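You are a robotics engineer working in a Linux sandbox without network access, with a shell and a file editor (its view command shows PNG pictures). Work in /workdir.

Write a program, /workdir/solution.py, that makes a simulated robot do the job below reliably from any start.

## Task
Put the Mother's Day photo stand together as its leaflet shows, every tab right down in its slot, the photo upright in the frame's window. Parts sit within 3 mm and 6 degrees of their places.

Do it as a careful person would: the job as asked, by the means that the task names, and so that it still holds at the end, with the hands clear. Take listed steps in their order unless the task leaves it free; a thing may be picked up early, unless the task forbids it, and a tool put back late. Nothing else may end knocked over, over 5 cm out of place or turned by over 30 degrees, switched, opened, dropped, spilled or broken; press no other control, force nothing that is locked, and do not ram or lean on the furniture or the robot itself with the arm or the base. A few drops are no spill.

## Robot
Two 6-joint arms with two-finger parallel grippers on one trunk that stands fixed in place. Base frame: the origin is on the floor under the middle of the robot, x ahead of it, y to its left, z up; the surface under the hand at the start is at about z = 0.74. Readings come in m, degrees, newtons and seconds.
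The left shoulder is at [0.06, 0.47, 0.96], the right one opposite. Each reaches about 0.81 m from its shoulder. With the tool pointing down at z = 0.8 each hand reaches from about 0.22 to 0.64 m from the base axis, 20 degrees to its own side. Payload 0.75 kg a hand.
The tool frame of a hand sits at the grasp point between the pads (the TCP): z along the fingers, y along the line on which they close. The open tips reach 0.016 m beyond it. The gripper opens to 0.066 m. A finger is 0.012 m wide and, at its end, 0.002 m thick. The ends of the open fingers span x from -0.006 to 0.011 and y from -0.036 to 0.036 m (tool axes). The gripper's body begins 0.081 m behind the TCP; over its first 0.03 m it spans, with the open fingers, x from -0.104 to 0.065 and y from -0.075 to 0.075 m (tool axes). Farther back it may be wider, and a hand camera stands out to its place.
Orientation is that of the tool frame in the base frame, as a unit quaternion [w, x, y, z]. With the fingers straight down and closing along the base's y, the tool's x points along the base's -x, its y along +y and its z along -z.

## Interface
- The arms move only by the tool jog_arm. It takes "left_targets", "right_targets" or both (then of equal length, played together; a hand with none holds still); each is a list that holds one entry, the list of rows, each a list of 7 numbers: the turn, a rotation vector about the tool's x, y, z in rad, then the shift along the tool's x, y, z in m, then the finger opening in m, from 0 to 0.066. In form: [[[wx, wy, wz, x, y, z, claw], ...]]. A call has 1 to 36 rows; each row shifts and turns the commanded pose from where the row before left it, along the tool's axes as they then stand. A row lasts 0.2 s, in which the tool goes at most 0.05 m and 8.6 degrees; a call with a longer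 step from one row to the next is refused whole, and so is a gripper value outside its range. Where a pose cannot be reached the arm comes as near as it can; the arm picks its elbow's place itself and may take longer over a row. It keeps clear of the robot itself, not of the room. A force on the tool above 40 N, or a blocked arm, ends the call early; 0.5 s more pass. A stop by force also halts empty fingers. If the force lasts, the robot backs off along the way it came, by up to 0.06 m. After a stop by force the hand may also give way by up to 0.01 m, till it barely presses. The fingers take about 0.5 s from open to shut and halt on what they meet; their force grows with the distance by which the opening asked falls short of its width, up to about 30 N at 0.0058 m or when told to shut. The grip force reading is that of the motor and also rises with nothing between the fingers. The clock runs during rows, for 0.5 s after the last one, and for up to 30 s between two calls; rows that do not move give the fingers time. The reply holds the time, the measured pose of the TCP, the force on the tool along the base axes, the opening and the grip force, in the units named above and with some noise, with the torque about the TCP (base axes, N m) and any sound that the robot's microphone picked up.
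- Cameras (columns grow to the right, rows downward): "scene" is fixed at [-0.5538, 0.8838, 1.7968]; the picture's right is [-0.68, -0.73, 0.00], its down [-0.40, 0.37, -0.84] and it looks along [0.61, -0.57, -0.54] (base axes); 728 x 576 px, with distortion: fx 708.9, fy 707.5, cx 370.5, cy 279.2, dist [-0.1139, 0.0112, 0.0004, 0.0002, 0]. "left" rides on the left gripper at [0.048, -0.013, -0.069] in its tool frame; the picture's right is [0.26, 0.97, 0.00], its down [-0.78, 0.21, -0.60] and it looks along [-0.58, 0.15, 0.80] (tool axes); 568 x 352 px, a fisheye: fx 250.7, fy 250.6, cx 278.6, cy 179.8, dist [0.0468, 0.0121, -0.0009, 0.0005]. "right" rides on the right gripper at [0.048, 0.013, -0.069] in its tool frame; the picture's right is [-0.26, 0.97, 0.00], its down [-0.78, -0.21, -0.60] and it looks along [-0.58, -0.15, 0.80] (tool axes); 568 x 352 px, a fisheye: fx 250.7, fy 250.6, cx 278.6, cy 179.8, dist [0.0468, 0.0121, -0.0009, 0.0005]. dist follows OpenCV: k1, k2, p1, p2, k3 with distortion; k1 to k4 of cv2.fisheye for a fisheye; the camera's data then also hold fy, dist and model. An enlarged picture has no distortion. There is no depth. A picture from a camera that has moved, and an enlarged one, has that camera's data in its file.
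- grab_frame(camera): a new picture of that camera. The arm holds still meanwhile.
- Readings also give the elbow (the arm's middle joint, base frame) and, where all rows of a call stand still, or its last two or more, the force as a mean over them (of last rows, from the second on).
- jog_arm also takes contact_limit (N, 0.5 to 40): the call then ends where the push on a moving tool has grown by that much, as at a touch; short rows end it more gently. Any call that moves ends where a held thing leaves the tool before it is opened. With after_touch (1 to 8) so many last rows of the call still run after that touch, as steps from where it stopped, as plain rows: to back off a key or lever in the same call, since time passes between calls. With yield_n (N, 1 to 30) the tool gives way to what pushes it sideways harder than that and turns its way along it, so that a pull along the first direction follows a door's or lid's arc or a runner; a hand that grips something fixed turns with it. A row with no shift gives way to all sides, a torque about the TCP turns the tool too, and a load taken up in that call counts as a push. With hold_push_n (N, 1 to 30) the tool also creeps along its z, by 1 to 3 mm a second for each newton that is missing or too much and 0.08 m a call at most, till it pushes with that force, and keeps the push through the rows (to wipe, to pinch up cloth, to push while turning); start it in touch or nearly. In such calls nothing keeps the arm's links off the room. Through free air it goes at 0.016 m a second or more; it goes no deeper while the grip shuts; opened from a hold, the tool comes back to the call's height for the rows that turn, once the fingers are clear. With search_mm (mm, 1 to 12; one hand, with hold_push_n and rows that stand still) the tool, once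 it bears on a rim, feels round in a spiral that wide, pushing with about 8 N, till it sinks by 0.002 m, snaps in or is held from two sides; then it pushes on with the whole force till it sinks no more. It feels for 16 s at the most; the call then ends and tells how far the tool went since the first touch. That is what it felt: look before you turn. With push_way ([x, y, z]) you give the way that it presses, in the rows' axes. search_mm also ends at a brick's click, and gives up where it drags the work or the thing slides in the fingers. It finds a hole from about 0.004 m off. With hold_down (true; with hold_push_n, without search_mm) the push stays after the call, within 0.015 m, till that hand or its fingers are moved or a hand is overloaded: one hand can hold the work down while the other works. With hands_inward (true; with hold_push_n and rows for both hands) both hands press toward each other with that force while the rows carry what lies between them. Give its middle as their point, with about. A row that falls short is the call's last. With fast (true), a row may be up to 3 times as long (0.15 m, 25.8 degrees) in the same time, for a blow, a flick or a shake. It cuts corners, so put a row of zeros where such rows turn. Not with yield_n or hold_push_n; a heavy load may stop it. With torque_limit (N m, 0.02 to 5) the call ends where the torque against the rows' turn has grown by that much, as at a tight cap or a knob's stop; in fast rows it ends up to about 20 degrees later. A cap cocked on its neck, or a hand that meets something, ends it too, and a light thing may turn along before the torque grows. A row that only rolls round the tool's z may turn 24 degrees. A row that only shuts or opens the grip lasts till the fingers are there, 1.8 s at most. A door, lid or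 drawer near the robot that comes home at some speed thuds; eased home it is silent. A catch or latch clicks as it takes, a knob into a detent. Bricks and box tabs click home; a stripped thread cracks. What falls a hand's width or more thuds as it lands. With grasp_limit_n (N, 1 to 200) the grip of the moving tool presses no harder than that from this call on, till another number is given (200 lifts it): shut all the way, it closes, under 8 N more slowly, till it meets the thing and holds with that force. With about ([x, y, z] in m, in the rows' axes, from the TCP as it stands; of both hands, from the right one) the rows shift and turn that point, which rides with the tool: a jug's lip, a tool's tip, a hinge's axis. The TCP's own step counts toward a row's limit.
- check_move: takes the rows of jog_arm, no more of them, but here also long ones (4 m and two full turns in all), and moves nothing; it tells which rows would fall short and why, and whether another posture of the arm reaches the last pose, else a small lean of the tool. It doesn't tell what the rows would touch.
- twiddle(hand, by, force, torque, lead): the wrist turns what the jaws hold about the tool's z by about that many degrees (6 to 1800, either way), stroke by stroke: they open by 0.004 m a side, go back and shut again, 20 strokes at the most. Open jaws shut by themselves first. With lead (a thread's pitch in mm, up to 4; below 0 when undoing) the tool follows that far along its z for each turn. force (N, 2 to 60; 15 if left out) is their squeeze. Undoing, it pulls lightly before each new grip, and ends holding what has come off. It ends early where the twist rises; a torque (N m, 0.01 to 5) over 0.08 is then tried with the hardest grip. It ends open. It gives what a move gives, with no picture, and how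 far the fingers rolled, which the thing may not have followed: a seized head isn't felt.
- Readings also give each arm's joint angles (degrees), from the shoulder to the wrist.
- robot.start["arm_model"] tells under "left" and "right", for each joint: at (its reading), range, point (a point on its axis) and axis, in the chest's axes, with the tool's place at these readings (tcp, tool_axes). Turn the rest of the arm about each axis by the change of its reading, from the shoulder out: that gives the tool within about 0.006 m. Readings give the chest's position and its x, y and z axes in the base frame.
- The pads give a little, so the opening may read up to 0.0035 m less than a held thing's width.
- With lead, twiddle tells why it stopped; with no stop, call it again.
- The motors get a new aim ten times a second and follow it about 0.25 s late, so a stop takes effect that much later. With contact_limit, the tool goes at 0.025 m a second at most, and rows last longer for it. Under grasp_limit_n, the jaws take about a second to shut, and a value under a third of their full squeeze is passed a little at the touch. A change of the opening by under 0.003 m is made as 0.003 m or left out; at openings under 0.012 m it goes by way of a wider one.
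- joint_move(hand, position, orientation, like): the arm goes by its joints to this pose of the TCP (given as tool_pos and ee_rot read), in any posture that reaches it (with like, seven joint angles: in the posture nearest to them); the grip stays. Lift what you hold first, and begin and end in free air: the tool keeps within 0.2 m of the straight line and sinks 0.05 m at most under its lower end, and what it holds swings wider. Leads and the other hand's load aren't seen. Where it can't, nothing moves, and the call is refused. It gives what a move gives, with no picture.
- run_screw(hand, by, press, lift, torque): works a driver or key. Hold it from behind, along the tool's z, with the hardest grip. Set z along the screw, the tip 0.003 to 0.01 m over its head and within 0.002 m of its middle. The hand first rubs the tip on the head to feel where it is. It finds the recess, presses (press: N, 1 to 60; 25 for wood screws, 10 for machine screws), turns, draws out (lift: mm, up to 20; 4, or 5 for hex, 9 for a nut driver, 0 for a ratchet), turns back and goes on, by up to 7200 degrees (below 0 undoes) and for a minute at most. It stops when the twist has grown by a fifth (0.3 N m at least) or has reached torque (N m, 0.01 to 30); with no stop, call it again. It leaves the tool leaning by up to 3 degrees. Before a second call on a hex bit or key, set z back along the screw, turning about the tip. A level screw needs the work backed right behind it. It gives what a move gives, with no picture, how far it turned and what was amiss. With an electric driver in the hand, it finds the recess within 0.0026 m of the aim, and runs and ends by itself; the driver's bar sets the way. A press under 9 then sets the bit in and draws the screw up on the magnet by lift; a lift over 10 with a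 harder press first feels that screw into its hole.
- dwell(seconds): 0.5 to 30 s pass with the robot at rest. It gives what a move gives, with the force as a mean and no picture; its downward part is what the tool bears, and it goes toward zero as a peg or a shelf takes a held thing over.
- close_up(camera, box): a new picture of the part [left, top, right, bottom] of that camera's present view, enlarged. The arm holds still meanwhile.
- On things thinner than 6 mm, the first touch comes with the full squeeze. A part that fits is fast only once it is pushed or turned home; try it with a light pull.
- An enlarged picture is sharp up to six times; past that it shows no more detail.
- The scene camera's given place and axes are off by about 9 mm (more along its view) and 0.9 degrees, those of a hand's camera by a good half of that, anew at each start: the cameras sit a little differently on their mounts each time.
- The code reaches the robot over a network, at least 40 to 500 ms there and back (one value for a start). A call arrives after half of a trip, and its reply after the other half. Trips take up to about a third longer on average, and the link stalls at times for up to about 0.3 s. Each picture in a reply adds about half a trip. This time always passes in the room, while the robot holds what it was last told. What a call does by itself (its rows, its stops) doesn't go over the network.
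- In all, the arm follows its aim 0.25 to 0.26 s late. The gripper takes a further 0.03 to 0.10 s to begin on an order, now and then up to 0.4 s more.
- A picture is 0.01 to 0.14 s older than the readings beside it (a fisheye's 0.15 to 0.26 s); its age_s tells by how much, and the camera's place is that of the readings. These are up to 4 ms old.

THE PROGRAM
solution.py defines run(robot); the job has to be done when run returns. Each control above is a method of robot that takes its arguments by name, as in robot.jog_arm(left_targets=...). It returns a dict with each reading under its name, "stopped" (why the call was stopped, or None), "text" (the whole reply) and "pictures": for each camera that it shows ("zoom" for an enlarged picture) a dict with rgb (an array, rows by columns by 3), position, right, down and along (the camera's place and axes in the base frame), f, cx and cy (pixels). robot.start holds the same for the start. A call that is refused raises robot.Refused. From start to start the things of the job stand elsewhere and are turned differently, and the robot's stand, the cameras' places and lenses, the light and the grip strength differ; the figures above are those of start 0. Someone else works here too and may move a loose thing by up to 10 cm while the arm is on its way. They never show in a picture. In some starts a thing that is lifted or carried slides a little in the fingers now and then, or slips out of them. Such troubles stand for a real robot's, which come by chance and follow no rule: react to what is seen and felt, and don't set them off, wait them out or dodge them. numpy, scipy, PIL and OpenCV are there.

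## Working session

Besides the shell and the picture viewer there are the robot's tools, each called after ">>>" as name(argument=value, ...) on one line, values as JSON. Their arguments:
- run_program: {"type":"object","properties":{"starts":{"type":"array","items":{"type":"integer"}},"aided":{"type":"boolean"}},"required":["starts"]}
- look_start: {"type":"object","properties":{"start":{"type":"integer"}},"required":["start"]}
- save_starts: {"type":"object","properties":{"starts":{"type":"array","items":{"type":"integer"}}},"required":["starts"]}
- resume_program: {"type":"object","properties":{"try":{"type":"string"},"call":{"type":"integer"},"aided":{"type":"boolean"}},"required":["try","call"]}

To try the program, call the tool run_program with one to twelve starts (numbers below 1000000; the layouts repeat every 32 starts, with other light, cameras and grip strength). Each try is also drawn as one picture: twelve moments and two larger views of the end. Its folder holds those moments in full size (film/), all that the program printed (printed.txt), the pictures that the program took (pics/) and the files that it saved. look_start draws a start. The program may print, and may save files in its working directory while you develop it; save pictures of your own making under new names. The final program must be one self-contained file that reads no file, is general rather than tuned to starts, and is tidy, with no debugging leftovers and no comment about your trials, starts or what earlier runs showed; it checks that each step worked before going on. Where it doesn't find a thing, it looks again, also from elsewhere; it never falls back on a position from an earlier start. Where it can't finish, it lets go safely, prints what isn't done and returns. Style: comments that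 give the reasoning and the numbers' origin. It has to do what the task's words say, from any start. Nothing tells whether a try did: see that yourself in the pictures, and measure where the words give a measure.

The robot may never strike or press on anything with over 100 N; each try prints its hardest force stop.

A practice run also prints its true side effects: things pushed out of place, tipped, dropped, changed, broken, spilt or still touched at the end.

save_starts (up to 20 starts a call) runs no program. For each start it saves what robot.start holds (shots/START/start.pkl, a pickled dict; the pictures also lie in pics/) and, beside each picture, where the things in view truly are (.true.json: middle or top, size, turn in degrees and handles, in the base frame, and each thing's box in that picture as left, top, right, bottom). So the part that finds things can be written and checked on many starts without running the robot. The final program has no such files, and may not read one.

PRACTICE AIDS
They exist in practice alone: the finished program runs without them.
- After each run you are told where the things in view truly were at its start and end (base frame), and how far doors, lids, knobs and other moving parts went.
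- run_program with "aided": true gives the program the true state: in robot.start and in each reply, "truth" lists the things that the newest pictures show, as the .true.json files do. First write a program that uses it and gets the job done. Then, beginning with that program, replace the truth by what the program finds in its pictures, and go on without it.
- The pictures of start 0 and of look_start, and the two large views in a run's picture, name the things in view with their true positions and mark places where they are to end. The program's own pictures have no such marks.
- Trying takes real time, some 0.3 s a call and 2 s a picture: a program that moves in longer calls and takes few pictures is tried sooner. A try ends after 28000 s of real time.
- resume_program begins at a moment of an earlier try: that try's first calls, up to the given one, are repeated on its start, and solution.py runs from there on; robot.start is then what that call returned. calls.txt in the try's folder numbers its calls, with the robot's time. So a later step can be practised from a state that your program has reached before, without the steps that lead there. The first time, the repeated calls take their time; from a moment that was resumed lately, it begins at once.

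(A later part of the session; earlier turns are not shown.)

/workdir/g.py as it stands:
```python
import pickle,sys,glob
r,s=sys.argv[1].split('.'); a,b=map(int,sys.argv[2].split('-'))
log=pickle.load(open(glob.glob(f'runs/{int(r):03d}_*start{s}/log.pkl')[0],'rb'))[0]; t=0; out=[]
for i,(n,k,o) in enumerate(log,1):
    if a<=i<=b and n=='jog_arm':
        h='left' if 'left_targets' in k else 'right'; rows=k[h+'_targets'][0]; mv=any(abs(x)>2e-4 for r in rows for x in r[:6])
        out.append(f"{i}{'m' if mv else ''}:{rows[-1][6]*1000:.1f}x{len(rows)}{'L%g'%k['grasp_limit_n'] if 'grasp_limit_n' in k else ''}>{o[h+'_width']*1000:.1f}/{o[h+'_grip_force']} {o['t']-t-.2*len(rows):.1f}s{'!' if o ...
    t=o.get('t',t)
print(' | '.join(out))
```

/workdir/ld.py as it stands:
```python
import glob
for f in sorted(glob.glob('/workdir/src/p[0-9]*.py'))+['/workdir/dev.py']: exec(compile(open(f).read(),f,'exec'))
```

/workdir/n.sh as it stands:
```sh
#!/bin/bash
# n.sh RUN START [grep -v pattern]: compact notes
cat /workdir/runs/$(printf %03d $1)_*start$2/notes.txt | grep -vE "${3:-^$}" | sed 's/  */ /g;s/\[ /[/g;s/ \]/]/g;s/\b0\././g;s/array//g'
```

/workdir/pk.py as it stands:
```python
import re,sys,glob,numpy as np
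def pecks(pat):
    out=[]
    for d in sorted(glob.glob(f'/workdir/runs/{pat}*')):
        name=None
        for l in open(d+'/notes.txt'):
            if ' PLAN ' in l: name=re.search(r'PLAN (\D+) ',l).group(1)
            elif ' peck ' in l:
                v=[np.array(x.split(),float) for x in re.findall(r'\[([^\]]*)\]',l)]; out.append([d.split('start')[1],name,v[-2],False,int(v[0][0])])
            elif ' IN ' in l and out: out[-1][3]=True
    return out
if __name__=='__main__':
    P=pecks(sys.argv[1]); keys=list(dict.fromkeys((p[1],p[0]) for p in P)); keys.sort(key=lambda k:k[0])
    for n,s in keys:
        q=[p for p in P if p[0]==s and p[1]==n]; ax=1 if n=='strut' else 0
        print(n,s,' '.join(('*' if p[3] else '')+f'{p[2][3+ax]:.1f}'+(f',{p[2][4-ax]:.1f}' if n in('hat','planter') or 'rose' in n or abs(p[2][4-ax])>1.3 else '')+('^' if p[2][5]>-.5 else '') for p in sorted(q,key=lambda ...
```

```bash
cd /workdir && ls runs/024_start0 runs/024_start0/film | head -30 | tr '\n' ' '; cat res.py | head -20; python3 g.py 26.2 1046-1056;  grep -E "^\[10(4[89]|5[0-9])\]" runs/026_start2/notes.txt | cut -c1-150 | head; python3 g.py 26.21 522-535; grep -E "shut" runs/026_start4/notes.txt | tail -n +11 | awk '{print $1,$3">"$4"/"$6}' | uniq -f1 | head -60 | tr '\n' ' '
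```

```text
runs/024_start0: calls.txt film film.png log.pkl notes.txt pics printed.txt solution.py start.pkl state52.pkl  runs/024_start0/film: 00_0s.png 01_29s.png 02_60s.png 03_89s.png 04_117s.png 05_147s.png 06_185s.png 07_244s.png 08_290s.png 09_356s.png 10_430s.png 11_513s.png exec(open('ld.py').read())
import sys
for d in sorted(glob.glob(f'runs/{int(sys.argv[1]):03d}_*')):
    log,fits,moves=pickle.load(open(d+'/log.pkl','rb')); n=0
    for m in moves:
        e=(m['q']-m['path'][-1])/DEG
        if np.abs(e).max()>2.5:
            w=[joint_frames(q)[3][:3,3] for q in m['path']]; n+=1
            if n<4: print(d[5:],m['call'],m['side'],e.round(1),'goal',(m['path'][-1]/DEG).round(),'minrad',round(min(norm(x[:2]) for x in w),3),'min j5',round(m['path'][:,4].min()/DEG))
    odd={l[:40]:(i+1,l[:200]) for i,x in enumerate(log) for l in x[2]['text'].split('\n') if x[0]=='jog_arm' and not l.startswith(('left','right','chest','t:','stop'))}
    print(d[5:],n,'bad of',len(moves),list(odd.values())[:4])
1046m:31.5x12>31.6/0.1 0.9s | 1047:22.4x1>22.4/0.0 1.1s | 1048:19.3x4>18.2/0.4 1.0s | 1049m:19.3x11>20.4/0.0 1.0s | 1050m:19.3x36>20.4/0.0 1.0s | 1051m:19.3x6>20.4/0.1 0.8s | 1052m:19.3x4>20.4/0.0 0.9s | 1053m:19.3x2>20.4/0.0 0.9s | 1054:31.5x4>31.6/0.1 1.2s | 1055m:31.5x36>31.6/0.0 0.9s | 1056m:31.5x4>31.6/0.0 1.0s
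[1048] shut 22.40 18.20 18.50 0.40
[1052] BACK OUT the tall rose has left the fingers
[1056] TROUBLE the tall rose has left the fingers
522:22.4x1>22.1/0.1 0.6s | 523:19.3x4>19.1/0.8 0.7s | 524:22.4x1>22.3/0.0 0.8s | 525:19.3x4>19.3/0.2 0.7s | 526:22.6x1>22.3/0.0 1.1s | 527:19.3x4>17.7/0.7 0.8s! | 528m:19.3x2>17.7/1.2 0.7s | 529:22.5x4>22.8/0.0 0.9s | 530m:22.5x13>22.8/0.2 0.7s | 531m:22.5x6>22.8/0.1 0.9s | 534m:22.5x28>22.8/0.0 1.7s
[90] 22.50>19.50/0.10 [114] 22.80>19.80/0.40 [116] 22.80>18.90/0.00 [118] 22.80>19.80/0.10 [122] 22.20>19.20/0.10 [124] 22.80>18.90/0.50 [126] 21.30>18.60/0.60 [128] 22.50>19.20/0.10 [130] 21.90>18.90/0.00 [132] 22.80>18.90/0.10 [134] 22.80>19.20/1.00 [136] 22.80>18.90/0.20 [159] 23.10>19.20/0.30 [161] 22.20>19.20/0.30 [163] 22.20>19.20/0.50 [165] 22.20>19.20/0.00 [167] 22.20>19.50/0.30 [169] 22.50>19.50/0.20 [171] 22.50>19.50/0.30 [173] 22.50>19.50/0.00 [175] 22.50>19.50/0.10 [177] 22.50>19.50/0.30 [179] 22.50>19.50/0.10 [181] 22.20>19.20/0.30 [202] 22.20>19.20/0.50 [204] 22.20>19.20/0.10 [206] 22.20>19.50/0.10 [208] 22.50>19.50/0.30 [210] 22.50>19.50/0.00 [212] 22.50>19.50/0.30 [216] 22.80>19.80/0.10 [218] 22.80>19.80/0.00 [220] 22.50>19.50/0.10 [224] 22.50>19.50/0.20 [245] 22.50>19.50/0.10 [247] 22.80>19.50/0.00 [249] 22.20>19.20/0.10 [251] 21.90>18.90/0.10 [253] 22.50>19.50/0.10 [255] 21.90>18.90/0.00 [257] 22.20>19.50/0.00 [261] 22.50>19.50/0.20 [265] 22.50>19.50/0.00 [267] 22.50>19.20/0.00 [291] 22.50>20.40/0.10 [293] 23.40>20.40/0.00 [295] 23.40>20.40/0.10 [301] 23.40>20.40/0.00 [303] 23.40>19.80/0.00 [305] 22.80>19.80/0.10 [307] 22.80>19.80/0.00 [309] 22.80>19.80/0.10 [311] 22.80>19.80/0.00 [313] 22.80>19.80/0.10 [335] 22.80>19.80/0.00 [337] 22.80>19.80/0.60 [339] 22.80>19.80/0.00 [341] 22.50>19.50/0.10 [347] 22.50>19.50/0.00 [349] 22.50>19.50/0.10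 
```

```bash
cd /workdir
cat src/p1_shapes.py | sed -n 1,171p; cat src/p5_plan.py
```

```text
# ---------------------------------------------------------------- shapes

# What the surfaces look like under white light (red, green, blue), read off close-ups.
COLOURS = {
    'unknown': (128, 128, 128), 'mat': (153, 165, 169), 'table': (200, 164, 111), 'wood': (159, 131, 91),
    'mint': (190, 220, 194), 'flutes': (66, 57, 40), 'card': (98, 77, 51), 'teal': (23, 43, 45),
    'red': (135, 52, 50), 'pink': (149, 89, 103), 'navy': (34, 31, 40), 'gold': (116, 87, 34),
    'straw': (169, 149, 105), 'soil': (91, 73, 60), 'box': (116, 113, 106), 'paper': (200, 195, 181),
    'green': (52, 78, 42)}
PAINT = {name: index for index, name in enumerate(COLOURS)}


class Solid:
    """The convex hull of some points, given in mm. Without a colour it is a hole."""

    def __init__(self, points, colour=None):
        self.points = np.asarray(points, float) * MM
        self.paint = PAINT[colour] if colour else -1
        hull = ConvexHull(self.points)
        self.triangles, self.normals, self.volume = self.points[hull.simplices], hull.equations[:, :3], hull.volume
        self.planes = hull.equations[np.unique(hull.equations.round(5), axis=0, return_index=True)[1]]
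        self.edges = []
        for face, neighbours in enumerate(hull.neighbors):
            for corner, other in enumerate(neighbours):
                normals = hull.equations[[face, other], :3]
                if other > face and normals[0] @ normals[1] < 0.9999:
                    self.edges.append(np.r_[self.points[np.delete(hull.simplices[face], corner)], normals])


def block(xs, ys, zs, colour=None):
    return Solid(list(itertools.product(xs, ys, zs)), colour)


def span(middle, size):
    return middle - size / 2, middle + size / 2


def plate(thickness, outline, colour=None):
    """A convex outline of (y, z) points, drawn out along x."""
    return Solid([(x, y, z) for x in span(0, thickness) for y, z in outline], colour)


def mirrored(half):
    return [(side * y, z) for y, z in half for side in (1, -1)]


def circle(radius, sides):
    """A polygon that runs as far outside the circle as inside it."""
    angles = (np.arange(sides) + 0.5) * 2 * np.pi / sides
    return np.c_[np.cos(angles), np.sin(angles)] * radius * 3 / (1 + 2 * np.cos(np.pi / sides))


def lathe(profile, colour=None, sides=16, x=0, y=0):
    """A convex profile of (radius, z) points, turned about z."""
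    return Solid([(x + u, y + v, z) for radius, z in profile for u, v in circle(radius, sides)], colour)


class Shape:
    """A union of solids less some holes. `marks` are points along all edges, `pitch` mm apart, and `margin`
    is how many mm other things should keep off the shape."""

    def __init__(self, *parts, pitch=1.5, margin=0):
        self.pitch, self.margin = pitch * MM, margin * MM
        self.solids = [part for part in parts if part.paint >= 0]
        parts = self.solids + [part for part in parts if part.paint < 0]
        self.planes = np.vstack([part.planes for part in parts])
        self.first = np.cumsum([0] + [len(part.planes) for part in parts])
        self.paints = np.array([solid.paint for solid in self.solids])
        self.corners = np.vstack([solid.points for solid in self.solids])
        self.low, self.high = self.corners.min(0), self.corners.max(0)
        marks = []
        for start, end, *normals in (edge for part in parts for edge in part.edges):
            count = int(np.ceil(norm(end - start) / self.pitch))
            marks += [(start + (end - start) * (i + 0.5) / count, unit(end - start), *normals)
                      for i in range(count)]
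        self.marks = np.array(marks)

    def cast(self, origin, rays):
        """Distance, paint and surface normal where each ray first meets the shape."""
        slope = rays @ self.planes[:, :3].T + 1e-12
        meet = -(self.planes[:, :3] @ origin + self.planes[:, 3]) / slope
        enter = np.maximum.reduceat(np.where(slope < 0, meet, -9), self.first[:-1], axis=1)
        leave = np.minimum.reduceat(np.where(slope > 0, meet, 9), self.first[:-1], axis=1)
        count = len(self.solids)
        depth = enter[:, :count]
        for hole in range(count, enter.shape[1]):
            inside = (enter[:, [hole]] - 1e-6 < depth) & (depth < leave[:, [hole]])
            depth = np.where(inside, leave[:, [hole]], depth)
        depth = np.where((depth > 0) & (depth < leave[:, :count] - 1e-6), depth, 9)
        nearest = depth.min(1)
        face = np.abs(meet - nearest[:, None]).argmin(1)
        facing = -np.sign(slope[np.arange(len(rays)), face])
        return nearest, self.paints[depth.argmin(1)], self.planes[face, :3] * facing[:, None]

    def distance(self, points):
        """A lower bound of each point's distance from the solids."""
        count = len(self.solids)
        planes = self.planes[:self.first[count]]
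        return np.maximum.reduceat(points @ planes[:, :3].T + planes[:, 3], self.first[:count], axis=1).min(1)

    def skin(self):
        """Points spread evenly over the surface, two pitches apart, with their normals and paints."""
        points, normals, paints = [], [], []
        for solid in self.solids:
            first, sides = solid.triangles[:, 0], solid.triangles[:, 1:] - solid.triangles[:, :1]
            area = np.cumsum(norm(np.cross(sides[:, 0], sides[:, 1]))) / 2 / (2 * self.pitch) ** 2
            face = np.searchsorted(area, np.arange(0.5, area[-1]))
            share = np.outer(np.arange(len(face)) + 0.5, (0.7549, 0.5698)) % 1  # fills a square evenly
            share = np.where(share.sum(1, keepdims=True) > 1, 1 - share, share)
            points.append(first[face] + (share[..., None] * sides[face]).sum(1))
            normals.append(solid.normals[face])
            paints += [solid.paint] * len(face)
        points, normals = np.vstack(points), np.vstack(normals)
        outer = self.distance(points + normals * 1e-5) > 0
        return points[outer], normals[outer], np.array(paints)[outer]

    def dots(self):
        """The points by which the shape's distance from others is judged."""
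        points = np.r_[self.corners, self.marks[:, 0], self.skin[0]]
        return points[np.unique(points // (2 * self.pitch), axis=0, return_index=True)[1]]


class Body:
    """A shape at a pose in the board's frame."""

    def __init__(self, name, shape, at):
        self.name, self.shape = name, shape
        self.put(at)

    def put(self, at):
        self.pose, corners = at, apply(at, self.shape.corners)
        self.low, self.high = corners.min(0) - self.shape.margin, corners.max(0) + self.shape.margin


def clearance(movers, obstacles, most=0.015):
    """The least gap between two sets of bodies beyond their margins, or `most` if it is wider than that."""
    lows, highs = (np.array([getattr(body, end) for body in obstacles]) for end in ('low', 'high'))
    for mover in movers:
        for index in np.flatnonzero(np.maximum(lows - mover.high, mover.low - highs).max(1) < most):
            shape = obstacles[index].shape
            margin = mover.shape.margin + shape.margin
            dots = apply(inv(obstacles[index].pose) @ mover.pose, mover.shape.dots)
            outside = np.maximum(shape.low - dots, dots - shape.high).clip(0)
            outside = np.sqrt(outside ** 2 @ np.ones(3))
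            near = outside <= max(most + margin, 0)
            if near.any():
                gaps = np.maximum(shape.distance(dots[near]), np.where(outside > 0, outside, -9)[near])
                most = min(most, gaps.min() - margin)
    return most


def cast(bodies, origin, rays):
    """Distance (9 for none), paint, normal and body index of what each ray meets."""
    depth, paint = np.full(len(rays), 9.0), np.zeros(len(rays), int)
    normal, owner = np.zeros((len(rays), 3)), np.full(len(rays), -1)
    for index, body in enumerate(bodies):
        start, local = apply(inv(body.pose), origin), rays @ body.pose[:3, :3] + 1e-12
        low, high = (body.shape.low - start) / local, (body.shape.high - start) / local
        enter = np.maximum(np.minimum(low, high).max(1), 0)
        near = np.flatnonzero((enter < np.maximum(low, high).min(1)) & (enter < depth))
        if len(near):
            far, paints, normals = body.shape.cast(start, local[near])
            front = far < depth[near]
            hit = near[front]
            depth[hit], paint[hit], owner[hit] = far[front], paints[front], index
            normal[hit] = normals[front] @ body.pose[:3, :3].T
    return depth, paint, normal, owner



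# ---------------------------------------------------------------- planning

class Station:
    """One end of a pick and put: the part's turn there, the fingers' opening, and the shift that takes the open
    hand clear of everything."""

    def __init__(self, turn, opening, away):
        self.turn, self.opening, self.away = turn, opening, away


class Leg:
    """One pick and put."""

    def __init__(self, arm, grip, socket, start, end):
        self.arm, self.grip, self.socket, self.start, self.end = arm, grip, socket, start, end


class Plan:
    """The cheapest way to bring a part home: directly, or by way of one or two stops at which it is gripped anew,
    since no one grip or arm serves for every pair of places.

    `costs` holds a cost for each place, turn of the part, grip and arm. At first it tells only of reach. The
    slower check for room is made just for the entries of the cheapest way, till that way holds good."""

    def __init__(self, part, stops, arms, obstacles, later=None, direct=True):
        """The obstacles may be others `later`, when the part goes home. Unless `direct`, it has to make a stop."""
        kind = part.kind
        self.kind, self.arms, self.sockets = kind, arms, [None, part.home, *stops]
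        self.obstacles = [obstacles, later or obstacles] + [obstacles + (later or [])] * len(stops)
        self.places = np.array([part.pose] + [socket.pose(kind.carry) for socket in self.sockets[1:]])
        self.tools = (self.places[:, None] @ kind.turns)[:, :, None] @ np.array([grip.tool for grip in kind.grips])
        self.costs = np.stack([self.reach_costs(arm) for arm in arms], -1)
        self.stations = {}
        # A further stop costs about as much as an awkward grip, and one in a slot twice that.
        self.tolls = np.array([0, 0] + [3 if stop.depth else 1.5 for stop in stops])
        self.direct = direct
        self.best = self.costs.min(1).reshape(len(self.places), -1)
        self.links = np.array([(self.best + row).min(1) for row in self.best])
        while True:
            self.cost, entries = self.cheapest()
            unchecked = [entry for entry in entries if entry not in self.stations]
            if not unchecked:
                break
            self.check(min(unchecked))
        self.legs = [Leg(arms[put[3]], kind.grips[put[2]], self.sockets[put[0]], self.stations[pick], self.stations[put])
                     for pick, put in zip(entries[::2], entries[1::2])]

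    def reach_costs(self, arm):
        joints = arm.true.joints(np.array([self.tools, shift(Z * self.kind.rise) @ self.tools]))
        room = leeway(joints).min(0)
        outline = np.vstack([apply(body.pose, body.shape.corners) for body in hand_bodies(np.eye(4), 0.02)])
        lowest = (self.tools[..., 2, :3] @ outline.T).min(-1) + self.tools[..., 2, 3]
        cost = (np.exp(-room.clip(0) / (5 * DEG)) + np.exp((30 * DEG - joints[0, ..., 2]) / (18 * DEG))
                + 10 * self.tools[..., 2, 1] ** 2 + np.array([grip.cost for grip in self.kind.grips]) / 2)
        return np.where((room > 0) & (lowest > TABLE_TOP * MM), cost, np.inf)

    def cheapest(self):
        first, last = self.links[0] + self.tolls, self.links[1] + self.tolls
        first[:2] = last[:2] = np.inf
        single, double = first + self.links[1], first[:, None] + self.links + last
        cost, stops = min((self.links[0, 1] if self.direct else np.inf, ()), (single.min(), (single.argmin(),)),
                          (double.min(), divmod(double.argmin(), len(first))))
        entries = []
        for ends in zip((0, *stops), (*stops, 1)) if np.isfinite(cost) else ():
            grip, arm = divmod(self.best[list(ends)].sum(0).argmin(), len(self.arms))
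            entries += [(place, self.costs[place, :, grip, arm].argmin(), grip, arm) for place in ends]
        return cost, entries

    def check(self, entry):
        """Adds the cost of scant room, and chooses the opening that leaves the fingers most on both sides."""
        place, turn, grip, arm = entry
        tool, width, obstacles = self.tools[entry[:3]], self.kind.grips[grip].width, self.obstacles[place]
        part = [Body('part', self.kind.shape, self.places[place] @ self.kind.turns[turn])]
        room, opening = -1, width
        if clearance(hand_bodies(tool, width + 3 * MM), part + obstacles, 0) >= 0:
            room, opening = max((clearance(hand_bodies(tool, opening), obstacles, (opening - width) / 2), opening)
                                for opening in np.minimum(width + np.array([4, 6, 9, 13]) * MM, 0.066))

        def gap(by, most, bodies):
            joints = self.arms[arm].true.joints(shift(by) @ tool)
            return clearance(self.arms[arm].bodies(joints, opening), bodies, most) if leeway(joints) > 0 else -1

        for rise in np.arange(0, self.kind.rise, 0.012):
            room = gap(Z * rise, room, obstacles) if room > 0 else room
        # The open hand leaves half upward and half backward, in the plane between its fingers.
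        for away in np.outer(np.arange(0.012, 0.16, 0.012), unit(Z - tool[:3, 1] * tool[2, 1] - tool[:3, 2])):
            free = gap(away, 0.012, part + obstacles) if room > 0 else room
            room = min(room, free)
            if room <= 0 or (free >= 0.012 and norm(away) > 0.04):
                break
        self.stations[entry] = Station(self.kind.turns[turn], opening, away)
        self.costs[entry] += 2.5 * np.exp(-room / (1.5 * MM)) if room > 0 else np.inf
        self.best[place] = self.costs[place].min(0).ravel()
        self.links[place] = self.links[:, place] = (self.best + self.best[place]).min(1)


def viewpoints(arm, target, distances, heights, random, count=120):
    """Places from which the arm's camera can look at a point, each with the postures that do it. `heights` is
    the range of degrees above the level. The point is kept 24 degrees over the picture's middle, clear of the
    fingers."""
    height, round_about = random.uniform(*heights, count) * DEG, random.uniform(0, 2 * np.pi, count)
    rolls = random.uniform(0, 1, (count, 1)) + np.arange(0, 360, 20) * DEG
    angles = np.stack(np.broadcast_arrays(round_about[:, None], np.pi / 2 + height[:, None], rolls), -1)
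    turns = Rotation.from_euler('ZYZ', angles.reshape(-1, 3)).as_matrix().reshape(count, -1, 3, 3)
    places = target - turns[:, 0, :, 2] * random.uniform(*distances, (count, 1))
    cameras = np.zeros(turns.shape[:2] + (4, 4)) + np.eye(4)
    cameras[..., :3, :3], cameras[..., :3, 3] = turns @ rot(-24 * DEG * X), places[:, None]
    joints = arm.true.joints(cameras @ inv(arm.true.lens))
    usable = leeway(joints) > 4 * DEG
    return [(place, postures[good]) for place, postures, good in zip(places, joints, usable) if good.any()]


def in_sight(place, points, bodies):
    """Which of the points show from a place."""
    return cast(bodies, place, unit(points - place))[0] > norm(points - place) - 2 * MM


def stops_for(part, parts, obstacles):
    """Where a part can be left for a moment: in an empty slot that fits, or in the open on the mat."""
    spare = {STRUT: [('dress', 90), ('dress', -90)], LETTER_O: [('right', 0)], LETTER_M: [('right', 0)]}
    spare = [slot(parts[0], *place) for place in spare.get(part.kind, [])]
    stops = [stop for stop in spare if all(norm(other.pose[:2, 3] - stop.pose()[:2, 3]) > 0.01 for other in parts)]
    standing = [body for body in obstacles if body.high[2] > (MAT_TOP + 1) * MM]
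    points = np.array(list(itertools.product(range(-160, -95, 15), range(-300, 301, 15), [MAT_TOP + 5]))) * MM
    room = np.min([body.shape.distance(apply(inv(body.pose), points)) for body in standing], 0)
    for _ in range(3):
        index = (room.clip(0, 0.065) - np.abs(points[:, 1]) / 10).argmax()
        if room[index] > norm(part.shape.high - part.shape.low) / 2 + 5 * MM:
            for rest, yaw in itertools.product(part.kind.rests, range(0, 360, 360 if part.kind is HAT else 30)):
                lying = pose(rot(Z * yaw * DEG)) @ rest
                middle = apply(lying, part.kind.middle)
                stops.append(Socket(MAT, shift([*(points[index] - middle)[:2], MAT_TOP * MM]) @ lying))
        room[norm(points - points[index]) < 0.07] = -1
    return stops
```

```bash
cd /workdir && for s in 7 9 13; do echo == $s; ./n.sh 26 $s 'cam|sighting|File|\^|^ [a-z_]' | tail -n 16 | cut -c1-170; done
```

```text
== 7
[145] fit154 base .77 395 [. -. .88 4.32 1.45 .]
[145] fit155 base .98 201 [-.02 -. .01 -. .2 -.28]
[145] fit156 strut .58 168 [-2.1 1.43 -1.24 .45 .27 .11]
[145] seen True True [-2.1 1.44 -2.12 -3.03 -1.67 -12.9]
[156] fit160 base .85 1232 [.01 -. -.66 -3.06 1.29 .01]
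[156] Traceback (most recent call last):
 try: _run(STATE['robot'])
 job.assemble()
 self.mount(part)
 try: _mount(s, part); note('DONE', part.name, len(LOG) - n)
 self.locate(part)
 _loc(s, part)
 self.find(loose, views)
 at = shift(place) @ turns[0] @ shift(-heart)
IndexError: index 0 is out of bounds for axis 0 with size 0

== 9
[113] fit123 base .97 428 [-. . .38 2.16 3.06 -.]
[113] fit124 base .98 250 [-. . -. . .03 -.01]
[113] fit125 strut .49 173 [-2.21 1.3 -.06 .15 .22 -1.1]
[113] seen True False [. -. -.38 -1.82 -3.27 -13.]
[126] fit129 base .76 1165 [. -. -.06 -.26 -.88 .]
[126] Traceback (most recent call last):
 try: _run(STATE['robot'])
 job.assemble()
 self.mount(part)
 try: _mount(s, part); note('DONE', part.name, len(LOG) - n)
 self.locate(part)
 _loc(s, part)
 self.find(loose, views)
 at = shift(place) @ turns[0] @ shift(-heart)
IndexError: index 0 is out of bounds for axis 0 with size 0

== 13
[315] fit245 base .99 586 [. . -1.22 1.29 6.01 -.]
[315] fit246 base .98 303 [-. .01 .01 -.04 .05 -.11]
[315] fit247 letter O .12 130 [-.32 .71 -.19 .07 .04 1.59]
[315] seen True False [-. -. 1.22 -2.32 -6.8 -13.]
[327] fit251 base .81 987 [. . -.07 -.81 -.11 .]
[327] Traceback (most recent call last):
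 try: _run(STATE['robot'])
 job.assemble()
 self.mount(part)
 try: _mount(s, part); note('DONE', part.name, len(LOG) - n)
 self.locate(part)
 _loc(s, part)
 self.find(loose, views)
 at = shift(place) @ turns[0] @ shift(-heart)
IndexError: index 0 is out of bounds for axis 0 with size 0
```

```bash
cd /workdir && for s in 7 9 13; do echo == $s; ./n.sh 26 $s 'cam|sighting|File|\^|^ [a-z_]|views' | tail -n 30 | head -19 | cut -c1-170; done; python3 pk.py 026 | head -70 | cut -c1-200
```

```text
== 7
[124] fit144 base 1.00 187 [-.03 .02 .01 .47 .3 .05]
[124] fit145 base 1.00 127 [-.03 .04 .01 .94 .64 .07]
[124] fit146 strut .98 231 [.09 -1.07 .07 .26 .52 -.02]
[124] seen True True [.41 1.15 -.04 -.65 -1.34 10.22]
[126] near [.88 -1.42 1.85] peck [.09 -.36 .02 1.79 .12 .21] [-.7 -.6 3.1]
[129] near [.3 2.49 5.28] peck [.18 -.36 .15 1.1 2.56 .21] [1.2 3. 7.5]
[136] fit149 base .72 733 [.01 . .03 -1.21 -.24 .]
[136] fit150 base .97 116 [-. . -. -.03 .12 -.08]
[136] fit151 base 1.00 230 [-.05 .08 .01 1.31 -.02 -.46]
[136] fit152 strut .87 236 [-.15 -.4 .3 -1.16 .78 -.08]
[136] seen True True [.14 .25 -.11 -.08 1.04 11.12]
[138] near [2.4 -.58 5.37] peck [.15 -.02 -.18 .34 .09 -1.51] [1.1 3. 2.2]
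[139] sink [-.21 -.08 .25 .43 -.12 -5.2] [-3. -4.1 1.3]
[140] sink [.15 -.28 .18 1.25 1.6 -12.95] [.3 1.6 3.9]
[140] IN strut 11
[145] fit154 base .77 395 [. -. .88 4.32 1.45 .]
[145] fit155 base .98 201 [-.02 -. .01 -. .2 -.28]
[145] fit156 strut .58 168 [-2.1 1.43 -1.24 .45 .27 .11]
[145] seen True True [-2.1 1.44 -2.12 -3.03 -1.67 -12.9]
== 9
[88] fit115 strut .95 399 [-.68 .17 -.23 .01 .5 .49]
[88] seen True True [-.91 .44 -.88 -.45 -1.17 7.65]
[90] near [.48 3.5 7.36] peck [.4 -.3 .15 1.34 .89 -.53] [1. 1.7 1.]
[91] sink [.41 -.31 -.12 1.47 .18 -.82] [-5.3 -8.4 1.8]
[94] near [-1.12 1.06 5.67] peck [.28 -.25 .17 .96 1.18 .06] [-4.1 -6.9 3.]
[101] fit118 base .84 1124 [.01 . -.15 -.08 .35 .01]
[101] fit119 base 1.00 313 [-.03 .05 .01 .83 .63 -.31]
[101] fit120 base 1.00 273 [-.01 .01 -.01 -. .23 .07]
[101] fit121 strut .87 403 [.13 -.11 .02 .11 -1.27 -.2]
[101] seen True True [-.12 .33 .24 -.67 -.68 7.17]
[103] near [-.92 -3.11 1.69] peck [.29 -.31 .2 .18 1.75 .02] [-3. -3.6 1.8]
[106] near [-.27 -1.08 1.53] peck [-.02 .04 .07 .57 .84 -3.43] [-3. -5.8 1.9]
[107] sink [-.11 -.04 .17 .98 2.03 -6.1] [-3.9 -5.5 2.1]
[108] sink [.09 -.14 .02 1.54 3.18 -12.66] [-.8 -2.4 1.4]
[108] IN strut 4
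[113] fit123 base .97 428 [-. . .38 2.16 3.06 -.]
[113] fit124 base .98 250 [-. . -. . .03 -.01]
[113] fit125 strut .49 173 [-2.21 1.3 -.06 .15 .22 -1.1]
[113] seen True False [. -. -.38 -1.82 -3.27 -13.]
== 13
[284] checkpoint 75.24
[284] PLAN letter O 1.48 [('right', .0305, ([.71, . , -.71]))]
[289] fit237 letter O .97 77 [.21 .08 -.05 -.05 .02 .]
[292] pick [-.04 .02 .27 -.86 .96 -.34]
[293] shut 29.90 30.50 33.10
[305] fit240 base .66 693 [. . -.13 .61 -.06 .]
[305] fit241 base .98 167 [-.06 .03 .02 .07 1.05 .12]
[305] fit242 base .98 241 [-.01 -.01 -.01 .04 .22 -.27]
[305] fit243 letter O .73 180 [.42 .03 .4 1.07 . .58]
[305] seen True True [.25 .26 .09 -.83 -.31 8.04]
[307] near [-.01 -.1 4.45] peck [.12 .01 -.04 -.05 .37 -1.33] [-1. -.1 1.2]
[308] sink [.16 -.04 .21 .45 1.66 -2.71] [-3.9 -11. 2.4]
[309] sink [.11 -.05 .14 .05 1.63 -4.81] [-3.5 -9.5 1.7]
[310] sink [.08 -.13 .03 1.17 3.63 -12.78] [-4.4 -8.8 2.2]
[310] IN letter O 1
[315] fit245 base .99 586 [. . -1.22 1.29 6.01 -.]
[315] fit246 base .98 303 [-. .01 .01 -.04 .05 -.11]
[315] fit247 letter O .12 130 [-.32 .71 -.19 .07 .04 1.59]
[315] seen True False [-. -. 1.22 -2.32 -6.8 -13.]
dress form 0 *0.5
dress form 13 *0.8
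dress form 2 *0.5 1.4^ 1.6 2.0 2.6^
dress form 21 *-0.3
dress form 3 *0.2 1.7^
dress form 4 *-0.5
first short rose 0 *0.4,0.0
first short rose 2 *-0.3,-1.6
first short rose 21 *0.4,0.1
frame 0 *-0.0
frame 13 -0.5,-1.5^ *0.2
frame 2 *0.0 1.3,-2.6^
frame 21 -1.6^ *-0.4 -0.2,-1.3^
frame 3 *-0.7
frame 4 *-0.6
hat 0 *0.1,0.2
hat 13 *0.8,0.5
hat 2 *1.2,-1.2
hat 21 0.2,0.2^ *1.4,-1.6
hat 3 *0.0,-0.3
hat 4 -0.2,-0.5^ -0.1,-1.5^ 0.4,-0.9^ *0.4,-0.7 0.8,0.1 0.8,-1.0^ 1.1,0.2^ 2.7,-1.6
heart crest 0 *0.2
heart crest 13 *0.1
heart crest 2 *0.4
heart crest 21 *-0.2 -0.1 0.6^
heart crest 3 *-0.7
heart crest 4 *0.3
left letter M 0 *-0.5 *-0.4
left letter M 2 -0.4,2.1^ -0.1,1.4^ 0.0^ 0.3 0.3,1.9^ 0.4 *0.4 0.6 0.6,1.5^ 0.6,1.7^ 0.7 0.7 *0.8 1.1,2.2^ 1.1 1.2^ 1.2,2.6^
left letter M 21 *-0.3 *0.6
left letter M 3 *-0.0 *0.4 0.7,1.9^ 0.7^
left letter M 4 -1.1 *-0.0 *0.9
letter O 0 *-0.1
letter O 13 *-0.1
letter O 2 *-0.6 0.9,1.7^ 1.6,2.4^
letter O 21 *0.1
letter O 3 -0.4 *-0.2 0.9^
letter O 4 *0.4 0.5 1.2
photo 0 -2.0 -1.6,-1.6 -0.9 -0.9,-2.4^ -0.6 -0.1 *-0.1
photo 13 0.4 *0.5 1.6
photo 2 *-0.3
photo 21 *0.9
photo 3 *-0.7
photo 4 *0.3
planter 0 *0.3,0.8
planter 2 *-1.0,0.4
planter 21 *-0.2,0.1 0.7,-0.4^ 0.8,0.6^
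planter 3 *0.3,0.3 1.1,1.2^
planter 4 *0.2,-0.2
right letter M 0 *-0.1
right letter M 2 *-0.4 -0.1^
right letter M 21 *-0.7,1.4
right letter M 3 *0.0,1.4 0.7
right letter M 4 *-0.7,1.5 -0.0^
second short rose 0 *-0.3,0.0
second short rose 2 *0.3,0.3
strut 0 -1.1,1.3^ -0.7,1.3 -0.6 -0.5 -0.0^ 0.2,1.6 0.4 0.5^ *0.6 0.8^ 0.8,1.6^ 1.1 1.2 1.2 1.5^ 1.8^ 2.1^ 3.4^
strut 13 -1.6 -0.7 -0.6,1.4 *0.6
strut 2 -0.7^ *-0.4 0.4 0.5^
strut 21 *-0.1
strut 3 *0.6 2.1^
strut 4 *-1.3 1.1
strut 7 -0.1,2.0^ -0.1^ *0.1 0.1,1.8^ 0.3^ 0.6 0.8 1.2^ 1.6^ 2.0,2.2^ 2.6^
strut 9 *0.8 0.9,1.3 1.2^ 1.8^
tall rose 0 *0.2,0.6
tall rose 2 *0.8,0.3
```

```bash
cd /workdir && cat v.py; python3 v.py 26.13 247z 243z; cp view/a.png view/b.png; python3 v.py 26.7 156z; cp view/a.png view/c.png;  python3 v.py 26.9 125z
```

```text
exec(open('ld.py').read())
import sys
r=Run(sys.argv[1]); ims=[]
for a in sys.argv[2:]:
    ims+=[r.pic(int(a[1:])).rgb[...,::-1].astype(np.uint8)] if a[0]=='p' else r.show(int(a.rstrip('z')),a[-1]=='z')
c=int(os.environ.get('C',min(len(ims),3))); sheet(ims,c,int(os.environ.get('W',1700))//c)
247 0.12 130 [-0.32  0.71 -0.19  0.07  0.04  1.59]
243 0.73 180 [0.42 0.03 0.4  1.07 0.   0.58]
156 0.58 168 [-2.1   1.43 -1.24  0.45  0.27  0.11]
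125 0.49 173 [-2.21  1.3  -0.06  0.15  0.22 -1.1 ]
```

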